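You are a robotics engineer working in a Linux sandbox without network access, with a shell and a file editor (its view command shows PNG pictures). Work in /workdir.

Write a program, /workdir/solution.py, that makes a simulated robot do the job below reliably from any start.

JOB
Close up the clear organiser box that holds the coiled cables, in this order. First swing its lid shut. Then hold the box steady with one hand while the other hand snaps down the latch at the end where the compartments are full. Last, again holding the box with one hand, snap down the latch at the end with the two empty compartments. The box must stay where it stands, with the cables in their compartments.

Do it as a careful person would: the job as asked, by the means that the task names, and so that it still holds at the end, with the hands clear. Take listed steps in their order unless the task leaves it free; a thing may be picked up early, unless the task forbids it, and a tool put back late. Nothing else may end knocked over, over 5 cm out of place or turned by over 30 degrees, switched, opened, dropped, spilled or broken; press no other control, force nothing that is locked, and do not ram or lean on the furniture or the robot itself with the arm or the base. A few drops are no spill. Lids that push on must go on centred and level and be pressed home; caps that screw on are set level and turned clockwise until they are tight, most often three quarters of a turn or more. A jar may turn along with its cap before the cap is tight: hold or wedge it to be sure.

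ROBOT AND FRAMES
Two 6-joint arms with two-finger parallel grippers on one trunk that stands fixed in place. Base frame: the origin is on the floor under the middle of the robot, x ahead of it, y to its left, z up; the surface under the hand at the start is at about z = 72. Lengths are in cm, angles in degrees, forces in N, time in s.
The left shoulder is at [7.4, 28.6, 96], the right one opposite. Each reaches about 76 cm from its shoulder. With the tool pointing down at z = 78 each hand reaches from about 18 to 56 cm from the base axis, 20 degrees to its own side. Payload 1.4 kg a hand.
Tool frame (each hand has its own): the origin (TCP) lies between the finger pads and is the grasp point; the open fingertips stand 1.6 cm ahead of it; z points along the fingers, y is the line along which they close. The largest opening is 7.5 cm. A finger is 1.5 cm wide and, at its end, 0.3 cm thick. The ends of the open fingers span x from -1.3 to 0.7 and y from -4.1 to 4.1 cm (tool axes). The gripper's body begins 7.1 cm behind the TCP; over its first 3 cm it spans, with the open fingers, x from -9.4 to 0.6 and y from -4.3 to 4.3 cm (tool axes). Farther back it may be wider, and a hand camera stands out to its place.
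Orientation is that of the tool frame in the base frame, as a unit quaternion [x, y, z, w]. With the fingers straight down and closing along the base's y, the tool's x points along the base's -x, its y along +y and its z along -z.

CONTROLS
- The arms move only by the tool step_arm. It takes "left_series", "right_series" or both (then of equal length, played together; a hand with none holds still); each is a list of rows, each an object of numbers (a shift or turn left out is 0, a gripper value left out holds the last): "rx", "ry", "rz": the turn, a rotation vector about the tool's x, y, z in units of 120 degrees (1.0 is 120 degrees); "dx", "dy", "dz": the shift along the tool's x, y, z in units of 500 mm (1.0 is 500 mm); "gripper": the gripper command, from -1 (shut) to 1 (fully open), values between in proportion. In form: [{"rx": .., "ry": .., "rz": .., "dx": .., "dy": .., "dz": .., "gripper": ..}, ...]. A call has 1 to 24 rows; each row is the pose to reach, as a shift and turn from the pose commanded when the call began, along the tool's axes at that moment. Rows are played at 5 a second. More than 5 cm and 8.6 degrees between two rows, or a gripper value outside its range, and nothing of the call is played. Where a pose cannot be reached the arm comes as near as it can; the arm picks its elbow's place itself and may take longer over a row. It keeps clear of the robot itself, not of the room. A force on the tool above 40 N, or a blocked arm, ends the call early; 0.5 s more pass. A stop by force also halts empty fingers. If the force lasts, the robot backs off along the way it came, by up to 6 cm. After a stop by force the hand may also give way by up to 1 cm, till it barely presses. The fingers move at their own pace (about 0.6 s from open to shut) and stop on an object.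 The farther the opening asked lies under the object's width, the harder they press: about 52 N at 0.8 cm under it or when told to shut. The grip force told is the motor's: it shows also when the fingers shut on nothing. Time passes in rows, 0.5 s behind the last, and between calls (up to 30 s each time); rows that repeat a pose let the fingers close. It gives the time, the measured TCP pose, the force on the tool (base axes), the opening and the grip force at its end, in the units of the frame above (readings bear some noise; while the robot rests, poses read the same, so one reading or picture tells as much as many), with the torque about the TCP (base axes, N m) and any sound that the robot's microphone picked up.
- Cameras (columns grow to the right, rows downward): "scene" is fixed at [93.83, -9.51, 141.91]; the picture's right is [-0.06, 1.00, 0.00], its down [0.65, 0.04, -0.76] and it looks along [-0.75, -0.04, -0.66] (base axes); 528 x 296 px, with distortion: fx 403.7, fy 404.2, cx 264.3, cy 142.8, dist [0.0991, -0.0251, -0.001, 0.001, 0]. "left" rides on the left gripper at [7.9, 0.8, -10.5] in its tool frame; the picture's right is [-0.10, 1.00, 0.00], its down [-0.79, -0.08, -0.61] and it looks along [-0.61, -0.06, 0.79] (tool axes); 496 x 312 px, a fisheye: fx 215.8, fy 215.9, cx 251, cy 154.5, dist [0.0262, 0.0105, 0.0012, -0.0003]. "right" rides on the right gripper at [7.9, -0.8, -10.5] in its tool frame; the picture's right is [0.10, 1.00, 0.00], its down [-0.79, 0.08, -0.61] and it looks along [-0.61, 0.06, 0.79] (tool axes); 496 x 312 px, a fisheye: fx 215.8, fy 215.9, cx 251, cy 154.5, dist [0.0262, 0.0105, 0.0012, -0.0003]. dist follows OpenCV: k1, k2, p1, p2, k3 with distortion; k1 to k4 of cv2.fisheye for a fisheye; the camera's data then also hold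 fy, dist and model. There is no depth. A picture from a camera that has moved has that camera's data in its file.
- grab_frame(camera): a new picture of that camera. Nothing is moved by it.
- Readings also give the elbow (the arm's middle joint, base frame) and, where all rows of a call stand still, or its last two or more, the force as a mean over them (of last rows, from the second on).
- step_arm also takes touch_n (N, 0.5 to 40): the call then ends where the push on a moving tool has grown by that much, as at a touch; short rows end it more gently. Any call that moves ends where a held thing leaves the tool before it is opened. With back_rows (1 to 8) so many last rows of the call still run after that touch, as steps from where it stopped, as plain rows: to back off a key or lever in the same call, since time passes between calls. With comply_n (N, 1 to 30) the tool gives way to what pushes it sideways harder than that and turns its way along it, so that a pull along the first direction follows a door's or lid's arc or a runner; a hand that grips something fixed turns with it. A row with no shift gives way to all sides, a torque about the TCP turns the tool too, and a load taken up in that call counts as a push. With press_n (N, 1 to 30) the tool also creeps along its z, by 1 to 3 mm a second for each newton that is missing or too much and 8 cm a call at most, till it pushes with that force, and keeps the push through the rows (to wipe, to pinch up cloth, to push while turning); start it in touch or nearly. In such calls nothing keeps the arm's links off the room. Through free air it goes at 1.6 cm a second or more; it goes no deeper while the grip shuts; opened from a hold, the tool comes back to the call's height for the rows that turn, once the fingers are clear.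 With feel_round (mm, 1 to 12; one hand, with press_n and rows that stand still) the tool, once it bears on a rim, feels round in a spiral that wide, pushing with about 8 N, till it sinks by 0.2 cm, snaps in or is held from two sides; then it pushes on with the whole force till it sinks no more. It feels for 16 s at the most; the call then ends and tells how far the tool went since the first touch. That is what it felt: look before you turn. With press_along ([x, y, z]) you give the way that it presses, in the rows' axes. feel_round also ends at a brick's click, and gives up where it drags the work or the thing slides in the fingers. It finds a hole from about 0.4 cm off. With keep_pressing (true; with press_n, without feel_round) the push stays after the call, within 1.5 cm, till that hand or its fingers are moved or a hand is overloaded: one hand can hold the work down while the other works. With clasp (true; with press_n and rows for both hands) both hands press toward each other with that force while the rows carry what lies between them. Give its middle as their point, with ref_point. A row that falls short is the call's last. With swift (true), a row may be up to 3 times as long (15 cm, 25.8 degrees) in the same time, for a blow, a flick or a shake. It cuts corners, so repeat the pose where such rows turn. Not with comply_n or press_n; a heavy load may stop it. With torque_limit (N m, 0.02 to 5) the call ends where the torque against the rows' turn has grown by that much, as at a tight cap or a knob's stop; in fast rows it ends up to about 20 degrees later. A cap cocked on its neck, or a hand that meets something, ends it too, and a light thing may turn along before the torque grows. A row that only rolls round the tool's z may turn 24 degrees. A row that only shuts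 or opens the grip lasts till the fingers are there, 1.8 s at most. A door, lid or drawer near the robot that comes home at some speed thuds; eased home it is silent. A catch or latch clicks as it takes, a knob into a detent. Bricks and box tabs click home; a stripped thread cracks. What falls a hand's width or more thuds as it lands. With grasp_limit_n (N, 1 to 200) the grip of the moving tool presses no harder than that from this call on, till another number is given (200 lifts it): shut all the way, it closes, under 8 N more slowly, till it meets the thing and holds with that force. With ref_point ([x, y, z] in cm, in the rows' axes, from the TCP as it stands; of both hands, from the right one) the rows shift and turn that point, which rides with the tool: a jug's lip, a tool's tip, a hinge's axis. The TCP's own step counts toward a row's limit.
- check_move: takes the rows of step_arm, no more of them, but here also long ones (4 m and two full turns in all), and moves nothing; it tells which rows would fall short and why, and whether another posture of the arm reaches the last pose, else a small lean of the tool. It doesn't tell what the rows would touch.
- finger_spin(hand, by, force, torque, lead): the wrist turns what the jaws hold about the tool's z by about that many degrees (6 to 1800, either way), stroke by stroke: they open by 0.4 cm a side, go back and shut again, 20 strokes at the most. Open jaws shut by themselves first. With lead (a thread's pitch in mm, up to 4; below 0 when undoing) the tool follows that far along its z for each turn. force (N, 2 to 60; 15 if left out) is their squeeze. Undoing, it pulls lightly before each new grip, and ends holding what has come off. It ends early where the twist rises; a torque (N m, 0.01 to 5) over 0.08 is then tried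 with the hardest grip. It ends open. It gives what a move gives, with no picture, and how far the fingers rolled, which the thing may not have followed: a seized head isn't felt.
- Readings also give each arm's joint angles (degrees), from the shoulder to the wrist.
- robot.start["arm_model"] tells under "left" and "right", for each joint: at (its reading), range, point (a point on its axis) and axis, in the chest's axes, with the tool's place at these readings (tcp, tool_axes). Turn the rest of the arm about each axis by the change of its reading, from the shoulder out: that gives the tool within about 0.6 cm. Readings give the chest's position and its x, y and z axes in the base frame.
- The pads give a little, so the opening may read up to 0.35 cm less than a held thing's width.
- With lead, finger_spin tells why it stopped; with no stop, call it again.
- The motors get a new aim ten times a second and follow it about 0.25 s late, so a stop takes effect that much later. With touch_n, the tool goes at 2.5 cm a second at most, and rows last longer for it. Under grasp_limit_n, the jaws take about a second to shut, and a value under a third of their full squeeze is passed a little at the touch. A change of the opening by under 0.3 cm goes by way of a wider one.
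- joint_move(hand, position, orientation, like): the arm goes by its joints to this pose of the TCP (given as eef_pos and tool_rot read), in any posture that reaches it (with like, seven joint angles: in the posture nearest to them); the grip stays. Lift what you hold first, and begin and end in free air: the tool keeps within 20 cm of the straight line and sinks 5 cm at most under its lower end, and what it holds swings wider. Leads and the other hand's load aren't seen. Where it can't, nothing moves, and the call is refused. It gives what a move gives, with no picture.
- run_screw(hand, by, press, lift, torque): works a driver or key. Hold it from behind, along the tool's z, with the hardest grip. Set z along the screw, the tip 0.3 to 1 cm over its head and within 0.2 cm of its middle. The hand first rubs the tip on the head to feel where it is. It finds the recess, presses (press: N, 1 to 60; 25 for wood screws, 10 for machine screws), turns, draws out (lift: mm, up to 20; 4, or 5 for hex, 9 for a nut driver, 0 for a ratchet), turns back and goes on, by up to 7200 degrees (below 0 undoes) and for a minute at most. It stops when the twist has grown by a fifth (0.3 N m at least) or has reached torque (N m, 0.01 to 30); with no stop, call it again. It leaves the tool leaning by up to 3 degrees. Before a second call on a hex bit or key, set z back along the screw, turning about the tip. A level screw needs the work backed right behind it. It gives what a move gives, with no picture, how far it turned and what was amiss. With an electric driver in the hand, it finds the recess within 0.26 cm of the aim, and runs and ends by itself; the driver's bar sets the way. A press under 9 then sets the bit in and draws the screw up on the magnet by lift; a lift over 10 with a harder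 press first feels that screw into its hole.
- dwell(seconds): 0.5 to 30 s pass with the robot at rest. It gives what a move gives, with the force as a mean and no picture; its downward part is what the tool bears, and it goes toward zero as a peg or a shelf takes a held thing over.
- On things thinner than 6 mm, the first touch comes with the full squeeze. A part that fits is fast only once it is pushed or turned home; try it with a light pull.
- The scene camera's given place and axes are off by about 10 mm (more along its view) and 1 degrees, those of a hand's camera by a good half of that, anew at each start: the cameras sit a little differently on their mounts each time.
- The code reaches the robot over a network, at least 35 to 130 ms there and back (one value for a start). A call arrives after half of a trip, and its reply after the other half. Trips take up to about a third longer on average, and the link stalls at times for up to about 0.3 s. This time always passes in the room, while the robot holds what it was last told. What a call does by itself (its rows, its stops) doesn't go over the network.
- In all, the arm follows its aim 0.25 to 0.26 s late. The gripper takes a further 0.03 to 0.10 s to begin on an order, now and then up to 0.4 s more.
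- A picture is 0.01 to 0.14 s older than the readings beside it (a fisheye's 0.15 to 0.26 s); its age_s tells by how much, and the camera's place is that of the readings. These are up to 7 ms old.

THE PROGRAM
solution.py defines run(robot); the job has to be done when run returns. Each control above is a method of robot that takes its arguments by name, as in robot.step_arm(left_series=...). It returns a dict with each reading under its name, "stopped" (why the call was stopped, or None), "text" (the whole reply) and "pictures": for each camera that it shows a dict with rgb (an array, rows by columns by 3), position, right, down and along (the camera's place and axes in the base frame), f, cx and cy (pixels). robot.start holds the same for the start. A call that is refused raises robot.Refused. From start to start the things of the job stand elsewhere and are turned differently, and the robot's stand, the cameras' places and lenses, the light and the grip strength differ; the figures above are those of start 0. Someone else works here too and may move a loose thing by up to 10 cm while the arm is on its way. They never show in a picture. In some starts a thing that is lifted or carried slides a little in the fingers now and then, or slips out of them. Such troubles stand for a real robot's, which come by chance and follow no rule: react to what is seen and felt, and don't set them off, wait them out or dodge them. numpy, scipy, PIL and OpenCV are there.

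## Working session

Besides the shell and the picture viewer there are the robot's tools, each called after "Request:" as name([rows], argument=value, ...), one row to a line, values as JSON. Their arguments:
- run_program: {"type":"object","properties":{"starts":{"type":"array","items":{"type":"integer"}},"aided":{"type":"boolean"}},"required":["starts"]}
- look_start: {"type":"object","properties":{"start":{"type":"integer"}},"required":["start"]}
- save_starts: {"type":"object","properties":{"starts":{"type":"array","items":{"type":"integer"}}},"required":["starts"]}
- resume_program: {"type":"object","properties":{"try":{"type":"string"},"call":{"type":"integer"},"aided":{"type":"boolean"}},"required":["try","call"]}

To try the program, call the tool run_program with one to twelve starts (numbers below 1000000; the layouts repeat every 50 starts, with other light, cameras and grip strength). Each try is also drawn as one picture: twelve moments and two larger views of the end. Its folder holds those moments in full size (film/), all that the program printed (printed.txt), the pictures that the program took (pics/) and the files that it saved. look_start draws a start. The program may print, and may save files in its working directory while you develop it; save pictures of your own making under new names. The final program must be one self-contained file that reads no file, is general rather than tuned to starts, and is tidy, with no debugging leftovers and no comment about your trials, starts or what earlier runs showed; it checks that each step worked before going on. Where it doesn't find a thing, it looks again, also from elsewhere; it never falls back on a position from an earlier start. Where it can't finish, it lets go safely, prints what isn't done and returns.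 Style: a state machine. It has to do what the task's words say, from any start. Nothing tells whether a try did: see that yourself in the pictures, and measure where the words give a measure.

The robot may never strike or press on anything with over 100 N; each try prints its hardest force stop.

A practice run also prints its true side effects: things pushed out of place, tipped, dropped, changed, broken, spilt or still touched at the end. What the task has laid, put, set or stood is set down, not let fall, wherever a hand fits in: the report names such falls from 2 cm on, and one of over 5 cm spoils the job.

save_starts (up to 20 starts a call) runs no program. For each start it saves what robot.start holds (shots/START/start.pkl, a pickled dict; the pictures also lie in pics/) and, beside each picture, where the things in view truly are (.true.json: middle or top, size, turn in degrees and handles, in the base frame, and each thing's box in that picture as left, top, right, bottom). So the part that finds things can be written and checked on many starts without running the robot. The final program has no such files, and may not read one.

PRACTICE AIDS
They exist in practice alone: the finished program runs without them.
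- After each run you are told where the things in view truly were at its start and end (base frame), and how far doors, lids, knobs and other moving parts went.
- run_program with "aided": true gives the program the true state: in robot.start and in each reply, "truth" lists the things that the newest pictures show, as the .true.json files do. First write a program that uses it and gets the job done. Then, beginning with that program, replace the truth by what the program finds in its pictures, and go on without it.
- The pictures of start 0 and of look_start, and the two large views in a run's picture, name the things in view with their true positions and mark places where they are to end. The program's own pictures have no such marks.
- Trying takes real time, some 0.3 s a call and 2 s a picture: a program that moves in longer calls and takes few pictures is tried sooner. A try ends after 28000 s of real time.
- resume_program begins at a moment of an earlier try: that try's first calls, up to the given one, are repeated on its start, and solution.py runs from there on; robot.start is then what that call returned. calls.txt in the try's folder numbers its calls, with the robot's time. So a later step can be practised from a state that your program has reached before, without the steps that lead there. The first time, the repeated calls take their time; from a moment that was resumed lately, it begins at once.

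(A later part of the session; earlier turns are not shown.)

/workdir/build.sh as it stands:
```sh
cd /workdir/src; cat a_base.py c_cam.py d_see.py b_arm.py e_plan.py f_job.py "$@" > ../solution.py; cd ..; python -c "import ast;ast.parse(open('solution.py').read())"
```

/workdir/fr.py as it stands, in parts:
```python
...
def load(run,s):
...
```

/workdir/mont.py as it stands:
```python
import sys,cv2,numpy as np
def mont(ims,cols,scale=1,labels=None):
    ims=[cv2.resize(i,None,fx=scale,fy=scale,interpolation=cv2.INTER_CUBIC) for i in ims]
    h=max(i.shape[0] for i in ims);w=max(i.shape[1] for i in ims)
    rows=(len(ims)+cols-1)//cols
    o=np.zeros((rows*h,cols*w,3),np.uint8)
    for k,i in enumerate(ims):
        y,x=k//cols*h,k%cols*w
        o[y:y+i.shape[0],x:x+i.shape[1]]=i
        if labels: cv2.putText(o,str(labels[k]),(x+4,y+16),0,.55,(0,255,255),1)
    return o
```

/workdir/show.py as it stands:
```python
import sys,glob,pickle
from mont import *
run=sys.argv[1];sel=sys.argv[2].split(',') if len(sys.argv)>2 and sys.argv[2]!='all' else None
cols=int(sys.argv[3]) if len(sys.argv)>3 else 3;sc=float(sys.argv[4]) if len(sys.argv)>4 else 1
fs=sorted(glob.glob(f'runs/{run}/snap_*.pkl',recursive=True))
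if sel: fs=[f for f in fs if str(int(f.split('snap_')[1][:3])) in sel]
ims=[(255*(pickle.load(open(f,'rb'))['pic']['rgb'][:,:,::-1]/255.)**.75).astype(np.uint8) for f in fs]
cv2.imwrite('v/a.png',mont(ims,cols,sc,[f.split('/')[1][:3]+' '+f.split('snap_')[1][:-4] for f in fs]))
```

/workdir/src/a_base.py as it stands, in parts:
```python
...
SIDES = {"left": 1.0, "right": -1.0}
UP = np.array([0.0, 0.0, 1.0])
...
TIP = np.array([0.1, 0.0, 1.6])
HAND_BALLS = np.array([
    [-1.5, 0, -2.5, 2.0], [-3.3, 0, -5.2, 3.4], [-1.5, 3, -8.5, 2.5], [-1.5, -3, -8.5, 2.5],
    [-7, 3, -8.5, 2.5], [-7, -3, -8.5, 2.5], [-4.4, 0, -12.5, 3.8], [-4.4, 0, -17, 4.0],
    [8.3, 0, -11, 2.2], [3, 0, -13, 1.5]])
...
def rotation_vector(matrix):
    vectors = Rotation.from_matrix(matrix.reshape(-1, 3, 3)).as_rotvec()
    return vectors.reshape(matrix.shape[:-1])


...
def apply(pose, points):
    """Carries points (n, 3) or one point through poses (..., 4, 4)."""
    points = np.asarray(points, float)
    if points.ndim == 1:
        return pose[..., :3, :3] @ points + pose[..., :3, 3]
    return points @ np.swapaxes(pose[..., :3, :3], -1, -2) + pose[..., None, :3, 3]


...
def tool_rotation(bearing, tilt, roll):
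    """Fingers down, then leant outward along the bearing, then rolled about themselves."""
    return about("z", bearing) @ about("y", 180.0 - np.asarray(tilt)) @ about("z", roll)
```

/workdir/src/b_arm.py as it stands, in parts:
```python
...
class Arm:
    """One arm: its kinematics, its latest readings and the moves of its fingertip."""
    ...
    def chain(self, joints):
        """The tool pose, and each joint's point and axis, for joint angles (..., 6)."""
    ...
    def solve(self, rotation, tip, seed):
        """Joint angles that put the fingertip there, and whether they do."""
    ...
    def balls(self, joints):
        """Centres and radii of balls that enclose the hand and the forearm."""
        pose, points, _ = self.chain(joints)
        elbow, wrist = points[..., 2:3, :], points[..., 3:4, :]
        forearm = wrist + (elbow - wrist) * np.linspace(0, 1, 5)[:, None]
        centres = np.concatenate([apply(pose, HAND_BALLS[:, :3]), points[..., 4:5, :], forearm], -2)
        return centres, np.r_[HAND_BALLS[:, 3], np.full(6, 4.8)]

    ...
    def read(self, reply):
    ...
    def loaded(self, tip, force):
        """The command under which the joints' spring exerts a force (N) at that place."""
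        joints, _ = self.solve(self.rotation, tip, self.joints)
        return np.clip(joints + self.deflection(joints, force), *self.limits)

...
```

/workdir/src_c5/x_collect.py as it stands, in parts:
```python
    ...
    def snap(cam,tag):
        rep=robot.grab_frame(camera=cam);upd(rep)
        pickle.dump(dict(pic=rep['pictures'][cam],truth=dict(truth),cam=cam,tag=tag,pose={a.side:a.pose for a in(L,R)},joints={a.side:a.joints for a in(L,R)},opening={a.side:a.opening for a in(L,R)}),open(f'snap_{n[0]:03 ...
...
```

```bash
cd /workdir && sh build.sh x_dev.py && cat > c1.py <<'E'
from vlib import *
import re
for f in('b_arm','e_plan'): exec(open(f'src/{f}.py').read())
st=pickle.load(open('shots/1/start.pkl','rb'));R_=types.SimpleNamespace(start=st)
A={s:Arm(R_,s) for s in SIDES};oth={'left':'right','right':'left'}
D=pickle.load(open('runs/025_start1/coll.pkl','rb'))
B=[];F=[];import collections;C=collections.Counter()
for side,js,aim,path,text in D:
    if 'every row' in text:F.append((side,js,path[-1]));F.append((side,js,path[-5]));C['free']+=1;continue
    m=re.search(r'\(row (\d+): ([^;]*); short by ([\d.]+) cm and ([\d.]+)',text)
    if not m:C[text[:80]]+=1;continue
    C[m[2]]+=1;k=int(m[1])-1
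    if 'other arm' in m[2] and k>1 and float(m[3])<3:
        B.append((side,js,path[k-1],path[k],float(m[3]),float(m[4])))
if __name__=='__main__':
    print(C,len(B));print(np.percentile([b[4] for b in B],[0,10,50,90,100]),np.percentile([b[5] for b in B],[0,10,50,90,100]))
    g=[]
    for side,js,p0,p1,sh,_ in B:
        c1,ra=A[side].balls((p0+p1)/2);c2,_=A[oth[side]].balls(js);d=cdist(c1,c2)-ra-ra[:,None];g.append((d.min(),*np.unravel_index(d.argmin(),d.shape)))
    g=np.array(g);print('gap at boundary',np.percentile(g[:,0],[0,5,25,50,75,95,100]))
    print(g[np.argsort(-g[:,0])[:15]].T)
    f=[]
    for side,js,p in F:
        c1,ra=A[side].balls(p);c2,_=A[oth[side]].balls(js);f.append((cdist(c1,c2)-ra-ra[:,None]).min())
    print('free',np.percentile(f,[0,5,25,50]))
    a=A['left'];p,pts,ax=a.chain(a.joints);print(apply(np.linalg.inv(p),pts))
E
python c1.py
```

```text
Counter({'free': 379, 'the arm would meet the other arm': 336, "the arm would meet the robot's body": 5}) 336
[0.4 0.4 0.8 1.2 1.4] [0. 0. 0. 0. 0.]
gap at boundary [-5.67 -3.82 -2.85 -2.13 -1.16  0.34  2.27]
[[ 2.27  1.91  1.87  1.81  1.23  1.16  1.13  1.04  0.99  0.67  0.67  0.6   0.58  0.55  0.44]
 [ 5.    5.    4.    4.   10.    1.   10.    7.    4.    5.    7.    3.    4.    5.    2.  ]
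 [10.   10.   10.    3.   11.    5.   11.   10.   10.   10.   10.    5.   10.   10.    8.  ]]
free [-4.87 -3.35 -1.59  0.2 ]
[[ 25.33   5.46   9.76]
 [ 23.33   5.11   5.69]
 [ 20.13   4.71 -20.52]
 [ -4.41   0.06 -24.04]
 [ -8.28  -0.74 -16.63]
 [ -4.41   0.01 -13.11]]
```

```bash
cd /workdir && cat > c2.py <<'E'
from c1 import *
for i in (8,9,10,15,23,31,33,38):
    d=snap('024_start1',i);j=d['joints'];c1,ra=A['left'].balls(j['left']);c2,_=A['right'].balls(j['right']);g=cdist(c1,c2)-ra-ra[:,None]
    print(d['name'],g.min().round(1),np.unravel_index(g.argmin(),g.shape),[ (apply(d['pose'][s],TIP).round(0),np.degrees(j[s]).round()) for s in SIDES])
E
python c2.py; grep -n "joint_move" runs/024_start1/calls.txt | cut -c1-230 | head -12
```

```text
_start1_008_left_approach_latch 7.9 (np.int64(15), np.int64(10)) [(array([52., 22., 84.]), array([ 13.,  52.,  58.,  66.,  89., -47.])), (array([41., 24., 81.]), array([ 66.,  62.,  68.,   5., 112., -70.]))]
_start1_009_right_fold_flap 4.6 (np.int64(14), np.int64(10)) [(array([52., 20., 75.]), array([ 15.,  59.,  64.,  52.,  89., -46.])), (array([41., 24., 81.]), array([ 66.,  62.,  67.,   5., 112., -70.]))]
_start1_010_right_fold_flap 7.2 (np.int64(14), np.int64(10)) [(array([52., 20., 75.]), array([ 15.,  59.,  64.,  52.,  89., -46.])), (array([41., 24., 78.]), array([ 67.,  67.,  64.,   3., 113., -69.]))]
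_start1_015_left_approach_latch 6.0 (np.int64(15), np.int64(11)) [(array([53., 21., 84.]), array([ 14.,  55.,  51.,  69.,  90., -32.])), (array([41., 24., 81.]), array([ 66.,  63.,  61.,  21., 135., 105.]))]
_start1_023_right_approach_latch 5.7 (np.int64(3), np.int64(1)) [(array([42., 24., 81.]), array([ -7.,  19., 130.,  10.,  68.,  58.])), (array([49., 22., 84.]), array([  44.,   63.,   56.,   20.,   50., -106.]))]
_start1_031_left_approach_latch 6.3 (np.int64(8), np.int64(2)) [(array([52., 21., 84.]), array([ 11.,  54.,  52.,  68.,  88., -15.])), (array([41., 24., 81.]), array([ 64.,  59.,  72.,   7., 129., 110.]))]
_start1_033_right_fold_flap 1.6 (np.int64(8), np.int64(2)) [(array([51., 20., 75.]), array([ 13.,  58.,  66.,  51.,  89., -13.])), (array([42., 24., 78.]), array([ 63.,  64.,  70.,   3., 129., 109.]))]
_start1_038_left_approach_latch 7.3 (np.int64(15), np.int64(10)) [(array([53., 22., 84.]), array([ 15.,  52.,  57.,  66.,  91., -52.])), (array([42., 24., 81.]), array([ 67.,  65.,  61.,   9., 114., -66.]))]
4:4 4.3 s joint_move
11:11 12.5 s joint_move
15:15 17.1 s joint_move
16:16 17.8 s joint_move
22:22 35.3 s joint_move
25:25 43.9 s joint_move
53:53 85.0 s joint_move
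54:54 87.4 s joint_move
55:55 89.2 s joint_move
61:61 105.2 s joint_move
64:64 112.6 s joint_move
72:72 126.0 s joint_move
```

```bash
cd /workdir && cat > c3.py <<'E'
from vlib import *
import re
for run in sorted(glob.glob('runs/024_*')):
    L=open(run+'/log.txt').read().split('\n');last=None;seq=[]
    for i,l in enumerate(L):
        if l.strip().startswith('see'):
            w=l.split();n=int(w[1])
        if l.startswith('== hold_box'):
            d=snap(run[5:],n);s=d['cam'];R=d['pose'][s][:3,:3];z=R[:,2];b=np.degrees(np.arctan2(z[1],z[0]));t=np.degrees(np.arccos(-z[2]));r=np.degrees(rotation_vector(tool_rotation(b,t,0.).T@R)[2])
            last=f'{run[9:]} {s[0]} b{b+15:.0f} t{t:.0f} r{r:.0f}';seq=[]
        if 'press' in l and 'hold' in l:
            v=[np.array(x.split(),float) for x in re.findall(r'\[([-\d. ]*)\]',l)];seq.append(f'{v[2][0]:.1f}:{-v[3][0]:.1f}/{-v[3][2]:.1f}')
        if l.startswith('== snap'):print(last,' '.join(seq[:7]))
E
python c3.py
```

```text
start1 l b-15 t5 r30 1.2:-3.4/-3.7 1.9:-3.3/-3.7 2.7:-3.2/-3.7 3.5:-3.2/-3.7 3.8:-3.2/-3.7 0.4:-3.4/-3.7
start1 r b110 t55 r-70 1.1:1.1/-3.5 2.0:1.1/-3.5 3.0:1.4/-3.5 3.9:1.8/-3.4 4.4:2.2/-3.4 5.1:2.2/-3.4 3.7:2.6/-3.5
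start15 l b-25 t25 r-0 0.7:-3.5/-3.6
start15 l b-61 t45 r70 1.9:-1.5/-3.4 2.9:-1.4/-3.4 3.8:-1.3/-3.4 4.1:-1.3/-3.4 0.7:-1.7/-3.4
start17 r b86 t55 r-69 2.0:-3.4/-3.2 2.6:-3.3/-3.3 3.6:-3.2/-3.3 4.5:-3.1/-3.2 5.1:-3.0/-3.2 4.6:-3.0/-3.2 0.2:-3.4/-3.3
start17 r b63 t39 r-0 1.7:-1.1/-3.7 2.5:-1.1/-3.7 3.7:-1.0/-3.7 4.8:-0.8/-3.7 3.6:-0.7/-3.6 0.3:-1.1/-3.8
start19 r b86 t55 r-70 1.5:3.5/-3.3 1.8:3.7/-3.3 2.8:3.9/-3.2 3.6:4.2/-3.2 2.7:4.3/-3.2 -0.0:4.0/-3.3
start19 r b78 t55 r-70 0.6:1.5/-2.8 1.3:1.6/-2.8 2.3:1.7/-2.8 2.9:1.9/-2.7 3.1:2.2/-2.6 4.6:2.2/-2.6 5.5:2.2/-2.6
start19 r b79 t55 r-70 1.0:3.7/-3.3 2.1:3.9/-3.3 2.5:4.0/-3.2 2.2:4.4/-3.2 3.5:4.7/-3.2 4.1:4.7/-3.2 4.5:4.7/-3.2
start19 r b78 t50 r-70 1.4:3.9/-3.3 2.1:4.2/-3.2 2.8:4.2/-3.2 4.1:4.7/-3.2 3.0:4.7/-3.2 0.3:4.4/-3.3
```

```bash
cd /workdir && sed -i "s|seq.append(f'{v\[2\]\[0\]:.1f}:{-v\[3\]\[0\]:.1f}/{-v\[3\]\[2\]:.1f}')|seq.append(f'{v[3][0]:.1f}:{-v[4][0]:.1f}/{-v[4][2]:.1f}')|" c3.py && python c3.py; python lg.py 024_start19 full | grep -A1 -B3 "== hold_box" | grep -v "^see" | cut -c1-150 | head -24
```

```text
start1 l b-15 t5 r30 3.4:0.8/10.4 3.3:1.4/10.4 3.2:2.0/10.3 3.2:2.9/10.2 3.2:3.5/9.8 3.4:0.2/10.3
start1 r b110 t55 r-70 -1.1:0.8/5.3 -1.1:1.4/5.5 -1.4:1.9/5.3 -1.8:1.8/6.2 -2.2:1.8/6.4 -2.2:1.7/6.5 -2.6:1.3/6.7
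start15 l b-25 t25 r-0 3.5:0.4/8.4
start15 l b-61 t45 r70 1.5:0.9/5.5 1.4:1.4/5.5 1.3:2.1/5.2 1.3:2.8/5.2 1.7:0.1/5.9
start17 r b86 t55 r-69 3.4:1.8/4.7 3.3:2.1/5.1 3.2:2.5/5.2 3.1:3.2/5.1 3.0:3.1/5.4 3.0:3.0/5.5 3.4:-0.1/6.0
start17 r b63 t39 r-0 1.1:1.2/5.5 1.1:1.8/5.7 1.0:2.5/5.6 0.8:2.7/5.9 0.7:3.7/5.7 1.1:0.1/6.4
start19 r b86 t55 r-70 -3.5:1.6/4.9 -3.7:1.5/5.6 -3.9:1.8/5.7 -4.2:1.8/6.2 -4.3:1.8/6.4 -4.0:-1.4/6.9
start19 r b78 t55 r-70 -1.5:1.1/5.6 -1.6:1.6/5.6 -1.7:2.2/5.5 -1.9:1.9/6.5 -2.2:1.3/7.2 -2.2:1.4/7.2 -2.2:1.2/7.2
start19 r b79 t55 r-70 -3.7:0.8/5.3 -3.9:1.1/5.7 -4.0:1.5/6.1 -4.4:1.4/6.9 -4.7:1.4/7.4 -4.7:1.5/7.4 -4.7:1.5/7.4
start19 r b78 t50 r-70 -3.9:0.8/5.9 -4.2:0.6/6.6 -4.2:1.6/6.0 -4.7:0.8/7.3 -4.7:1.3/7.3 -4.4:-1.5/7.2
== approach_latch 101.7 [0, 88, 87.9] d[0.99 0.17] 3 p2,2,2
press right [0, 88, 87.9] d[0.99 0.17] 3 p2,2,2 [-3.49 2.49 3.55] [-0.31 -0.39 -2.34]
press right [0, 88, 87.9] d[0.99 0.17] 3 p2,2,2 [-3.36 2.69 3.34] [-1.07 -1.4 -4.97]
== hold_box 111.3 [0, 88, 87.9] d[0.99 0.17] 3 p2,2,2 [-3. 3. 3.25] [-3.36 2.69 3.34] [-1.07 -1.4 -4.97]
--
== approach_latch 170.4 [0, 0, 87.8] d[1.02 0.08] 3 p1,-3,0
press right [0, 0, 87.8] d[1.02 0.08] 3 p1,-3,0 [-1.57 -6.22 3.04] [0.11 0.31 -1.99]
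press right [0, 0, 87.8] d[1.02 0.08] 3 p1,-3,0 [-1.43 -6.15 2.78] [-0.21 -0.3 -5.79]
== hold_box 180.1 [0, 0, 87.8] d[1.02 0.08] 3 p1,-3,0 [-0.5 -5.55 3.25] [-1.43 -6.15 2.78] [-0.21 -0.3 -5.79]
poor 20 0.13 [0.31 -0.33 -0.43]
--
== approach_latch 238.1 [0, 0, 87.8] d[1.02 0.08] 3 p1,-3,0
press right [0, 0, 87.8] d[1.02 0.08] 3 p1,-3,0 [-1.35 -6.47 3.05] [0.6 0.67 -2.27]
press right [0, 0, 87.8] d[1.02 0.08] 3 p1,-3,0 [-1.28 -6.49 2.79] [-0.6 -0.51 -5.47]
== hold_box 249.0 [0, 0, 87.8] d[1.02 0.08] 3 p1,-3,0 [-0.5 -5.55 3.25] [-1.28 -6.49 2.79] [-0.6 -0.51 -5.47]
--
== approach_latch 347.5 [0, 0, 87.7] d[1.82 0.18] 1 p-2,-13,-7
press right [0, 0, 87.7] d[1.82 0.18] 1 p-2,-13,-7 [-3.65 -6.09 3.55] [0.7 0.86 -3.02]
press right [0, 0, 87.7] d[1.82 0.18] 1 p-2,-13,-7 [-3.59 -6.11 3.34] [0.04 0.01 -5.58]
== hold_box 359.6 [0, 0, 87.7] d[1.82 0.18] 1 p-2,-13,-7 [-3. -5.55 3.25] [-3.59 -6.11 3.34] [0.04 0.01 -5.58]
--
== approach_latch 448.5 [0, 0, 16.0] d[2.35 0.11] 0 p-4,-30,-12
press right [0, 0, 16.0] d[2.35 0.11] 0 p-4,-30,-12 [-3.72 -6.13 3.51] [0.4 0.65 -2.83]
press right [0, 0, 16.0] d[2.45 0.14] 0 p-5,-31,-12 [-3.61 -6.12 3.34] [-0.15 -0.16 -6.3 ]
```

```bash
cd /workdir && python show.py 024_start19 18,20,27,28,36,37 3 1.1; python lg.py 024_start19 full | grep "^see" | sed -n 7,24p | cut -c1-130
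```

```text
see 16 left q 0.28 lid -0 u0.01 chg [-0.18 0.14 -0.19] vs true [-0.22 -0.23 1.05] skew [-1.8 -3.5 -3.7] tilt 40 e66
see 17 left q 0.40 lid -0 u0 chg [-0.2 -0.29 0.48] vs true [-0.54 -0.45 1.53] skew [-0.5 -6.2 -0.8] tilt 60 e69
see 18 left q 0.43 lid -0 u0.01 chg [0.34 -0.54 1.34] vs true [-0.2 -0.98 1.34] skew [1.3 -2.6 -1.7] tilt 40 e70
see 19 right q 0.35 lid -0 u0.01 chg [-1.11 1.16 1.99] vs true [-1.32 0.17 1.99] skew [0.9 -5.6 -3.5] tilt 55 e74
see 24 left q 0.34 lid -0 u-0.01 chg [-3.66 1.95 1.28] vs true [-0.02 -0.2 1.28] skew [-0.6 -3.2 -1.5] tilt 55 e66
see 25 left q 0.44 lid -0 u0.05 chg [0.25 -0.14 0.36] vs true [0.23 -0.34 0.36] skew [-2.8 -4.6 -3.2] tilt 40 e67
see 26 right q 0.36 lid -0 u0.01 chg [-1.19 0.32 2.01] vs true [-0.96 -0. 2.01] skew [0.9 -5.4 -1.7] tilt 55 e72
see 27 left q 0.29 lid -0 u0.03 chg [-0.22 1.19 -0.01] vs true [0.03 0.86 0.35] skew [-2.3 -5.3 -4.1] tilt 40 e67
see 28 left q 0.24 lid -0 u0.03 chg [0.38 -0.14 -0.2 ] vs true [0.41 0.71 0.15] skew [-2.2 -5. -3.8] tilt 40 e66
see 29 left q 0.41 lid -0 u0.03 chg [0.58 -1.44 1.29] vs true [0.19 -0.79 1.44] skew [-0.3 -4.5 -3.5] tilt 50 e59
see 33 left q 0.35 lid -0 u0 chg [-2.89 1.78 1.28] vs true [0.02 -0.36 1.28] skew [-0.5 -2.9 -2. ] tilt 55 e67
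see 34 left q 0.39 lid -0 u0.09 chg [-0.46 0.06 1.64] vs true [-0.44 -0.29 1.64] skew [-2.4 -2.2 -4.3] tilt 45 e65
see 35 right q 0.34 lid -0 u0.03 chg [-0.16 0.3 1.47] vs true [-0.59 0.02 1.47] skew [2.7 -2. -1.3] tilt 55 e81
see 36 left q 0.24 lid -0 u0.13 chg [-0.14 -0.13 0.06] vs true [-0.59 -0.41 1.7 ] skew [-2.6 -2.6 -4.7] tilt 45 e64
see 37 left q 0.28 lid -0 u0.01 chg [-0.01 -0.1 -0.11] vs true [-0.6 -0.51 1.59] skew [-1.9 -2.1 -4.7] tilt 45 e65
see 38 left q 0.40 lid -0 u0.04 chg [1.24 0.07 0.23] vs true [0.11 -0.39 1.82] skew [-1.6 -4.9 -2.1] tilt 60 e84
see 42 left q 0.35 lid -0 u0.03 chg [-3.06 2.08 1.27] vs true [0.07 -0.33 1.27] skew [0. -2.5 -1.9] tilt 55 e63
see 43 left q 0.39 lid -0 u0.03 chg [-0.27 0.15 1.32] vs true [-0.2 -0.18 1.32] skew [-0.5 -3.6 -2.5] tilt 55 e70
```

View /workdir/v/a.png

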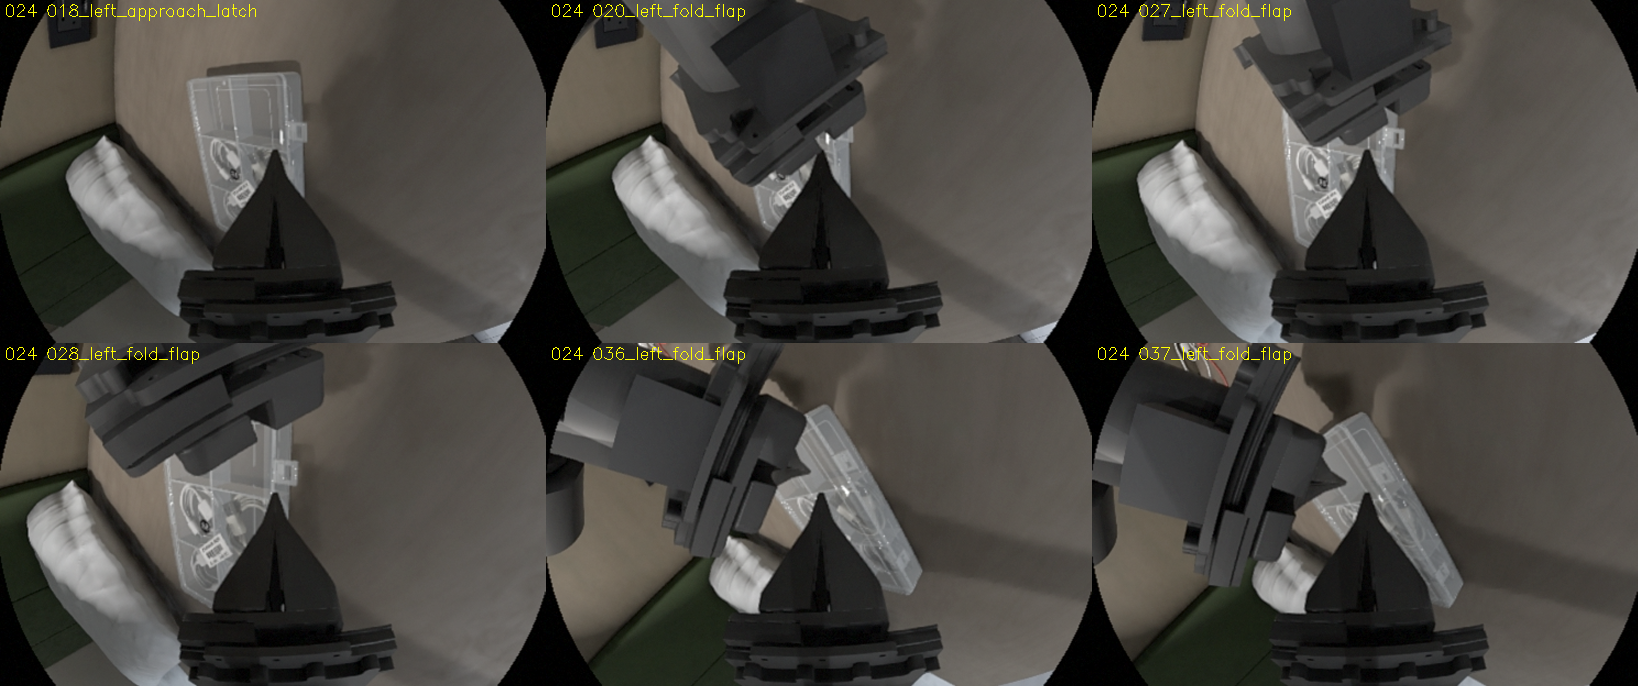

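```bash
cd /workdir && cat > c4.py <<'E'
from c1 import *
def balls(a,j):
    pose,p,_=a.chain(j)
    t=np.linspace(0,1,5)[:,None];u=np.array([.25,.5])[:,None]
    return np.concatenate([apply(pose,HAND_BALLS[:,:3]),p[4:5],p[3]+(p[2]-p[3])*t,p[2]+(p[1]-p[2])*u])
DB=np.array([cdist(balls(A[s],p1+(p0-p1)*min(1,sh/1.05)*.0+(p0-p1)*.5),balls(A[oth[s]],js)) for s,js,p0,p1,sh,_ in B])
DF=np.array([cdist(balls(A[s],p),balls(A[oth[s]],js)) for s,js,p in F])
r0=np.r_[HAND_BALLS[:,3],np.full(8,4.8)]
def rep(r):
    g=(DB-r-r[:,None]).min((1,2));f=(DF-r-r[:,None]).min((1,2));print(r.round(1),'\n',np.percentile(g,[0,5,25,50,75,95,99,100]),np.percentile(f,[0,5,25]))
rep(r0)
from scipy.optimize import least_squares
def res(r):
    g=(DB-r-r[:,None]).min((1,2));f=(DF-r-r[:,None]).min((1,2));return np.r_[np.where(g>0,3*g,g*.5),.5*np.minimum(f,0),.3*(r-r0)]
r=least_squares(res,r0).x;rep(r)
r1=r0.copy();r1[10:]=[6,5.5,5.5,5.5,5.5,5.5,5.5,5.5];rep(r1)
for i,nm in ((9,'ok'),(15,'x'),(33,'x'),(38,'x')):
    d=snap('024_start1',i);j=dict(d['joints']);a=A['left'];a.rotation=d['pose']['left'][:3,:3];a.joints=j['left'];tip=apply(d['pose']['left'],TIP)
    tip[2]=75.;jl=a.loaded(tip,-(0 if i in(33,38) else 11)*UP);tr=apply(d['pose']['right'],TIP)
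    if i==33:tr[2]=80.;j['right']=A['right'].solve(d['pose']['right'][:3,:3],tr,j['right'])[0]
    for rr in(r0,r1):g=cdist(balls(a,jl),balls(A['right'],j['right']))-rr-rr[:,None];print(i,nm,g.min().round(1),np.unravel_index(g.argmin(),g.shape),end=' ')
    print()
E
python c4.py
```

```text
[2.  3.4 2.5 2.5 2.5 2.5 3.8 4.  2.2 1.5 4.8 4.8 4.8 4.8 4.8 4.8 4.8 4.8] 
 [-5.67 -3.82 -2.85 -2.13 -1.16  0.34  1.6   2.27] [-4.87 -3.35 -1.59]
[ 1.7  0.1 -0.3  0.7  2.2  2.3  2.3  4.7  0.9 -1.1  5.3  5.5  4.8  4.8  4.8  4.8  4.8  4.8] 
 [-3.41 -2.75 -1.9  -1.36 -0.55  0.33  1.08  1.94] [-3.49 -1.32  0.44]
[2.  3.4 2.5 2.5 2.5 2.5 3.8 4.  2.2 1.5 6.  5.5 5.5 5.5 5.5 5.5 5.5 5.5] 
 [-5.67 -4.11 -3.4  -2.82 -2.17 -0.67  0.14  1.07] [-4.87 -3.36 -1.74]
9 ok 1.3 (np.int64(16), np.int64(10)) 9 ok -0.6 (np.int64(16), np.int64(10)) 
15 x 1.1 (np.int64(16), np.int64(10)) 15 x -0.8 (np.int64(16), np.int64(10)) 
33 x 0.7 (np.int64(8), np.int64(1)) 33 x 0.7 (np.int64(8), np.int64(1)) 
38 x 2.6 (np.int64(16), np.int64(10)) 38 x 0.7 (np.int64(16), np.int64(10)) 
```

```bash
cd /workdir && python - <<'E'
from mont import *
import cv2
ims=[cv2.imread(f'shots/{s}/pics/000_scene.png') for s in (1,14,19,34)]
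cv2.imwrite('v/a.png',mont(ims,2,1.2,['1','14','19','34']))
E
```

```text
(no output)
```

View /workdir/v/a.png

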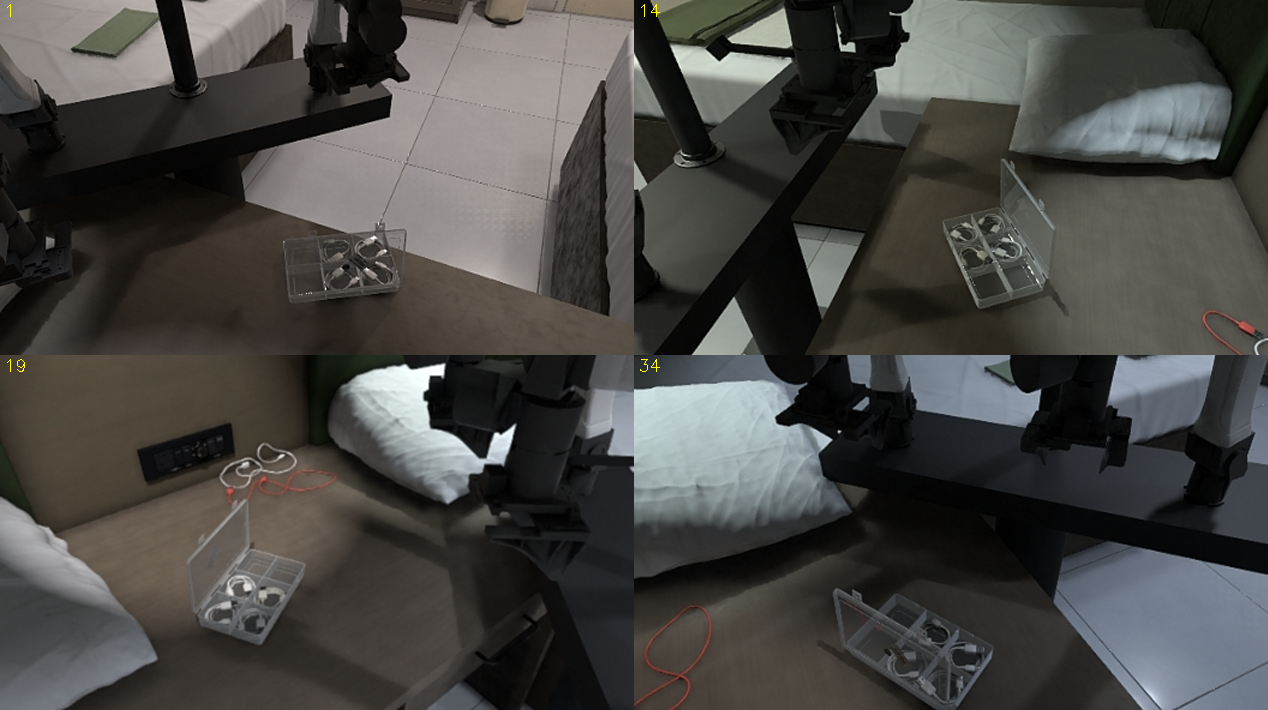

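```bash
cd /workdir && python - <<'E'
import glob,re
rows=[]
for f in sorted(glob.glob('runs/0[12]*/log.txt')):
    L=open(f).read().split('\n')
    for i,l in enumerate(L):
        if 'BULGE' in l:
            b=float(l.split()[1]);c=[float(x) for x in re.search(r'cam \[([^\]]*)',l)[1].split()];a=re.search(r'\] \[([^\]]*,[^\]]*)\]',l)
            nx=[m for m in L[i:] if m.startswith('== check')][0];
            rows.append((c[0],b,c[1],c[2],a[1] if a else '',f[5:-8]))
for r in sorted(rows):print('%.1f b%.2f v%.0f z%.0f [%s] %s'%r)
E
```

```text
-11.1 b0.30 v-16 z12 [-0.0, 0.0, 16.0] 020_start17
-10.1 b0.05 v16 z15 [-0.0, 0.0, 87.9] 019_start7
-9.8 b0.20 v5 z18 [-0.0, 0.0, 0.0] 024_start19
-9.8 b0.60 v16 z15 [-0.0, 16.0, 88.0] 019_start7
-9.2 b0.20 v12 z17 [-0.0, 0.0, 87.9] 020_start15
-9.1 b0.70 v-16 z18 [-0.0, 0.0, 16.0] 020_start17
-8.9 b0.70 v6 z19 [-0.0, 16.0, 87.9] 020_start32
-8.8 b0.85 v-11 z18 [-0.0, 0.0, 16.0] 020_start17
-8.6 b0.75 v11 z15 [-0.0, 0.0, 16.0] 024_start19
-8.6 b1.50 v12 z15 [-0.0, 0.0, 87.7] 024_start19
-8.5 b0.72 v-5 z22 [-0.0, 0.0, 16.0] 020_start17
-7.6 b0.36 v10 z21 [-0.0, 0.0, 87.9] 024_start1
-7.5 b0.33 v10 z18 [-0.0, 0.0, 88.0] 024_start15
-6.5 b-0.08 v-12 z16 [-0.0, 0.0, 16.0] 020_start17
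-6.5 b0.25 v12 z20 [-0.0, 0.0, 87.9] 020_start32
-6.5 b0.25 v20 z13 [-0.0, 0.0, 87.9] 019_start14
-6.5 b0.28 v19 z13 [-0.0, 0.0, 87.8] 024_start19
-6.5 b0.30 v-12 z20 [-0.0, 0.0, 0.0] 020_start32
-6.5 b0.34 v-10 z20 [-0.0, 0.0, 0.0] 020_start1
-6.5 b0.35 v-19 z13 [-0.0, 0.0, 0.0] 019_start7
-6.5 b0.37 v-12 z17 [-0.0, 0.0, 0.0] 024_start15
-6.5 b0.45 v9 z19 [-0.0, 0.0, 0.0] 024_start17
-6.5 b0.46 v7 z20 [-0.0, 0.0, 87.9] 020_start1
-6.5 b0.70 v20 z13 [-0.0, 16.0, 88.0] 019_start14
-6.5 b0.72 v-20 z10 [-0.0, 0.0, 16.0] 020_start17
-6.5 b0.75 v-20 z12 [-0.0, 0.0, 16.0] 019_start7
-6.5 b0.75 v-7 z21 [-0.0, 0.0, 16.0] 020_start17
-6.5 b0.35 v-14 z16 [-0.0, 0.0, 0.0] 019_start14
-6.5 b0.36 v18 z12 [-0.0, 0.0, 87.9] 020_start17
-6.4 b0.72 v-14 z16 [-0.0, 0.0, 16.0] 019_start14
-6.4 b0.32 v-12 z17 [-0.0, 0.0, 0.0] 020_start15
-6.4 b0.33 v16 z15 [-0.0, 0.0, 87.9] 024_start17
```

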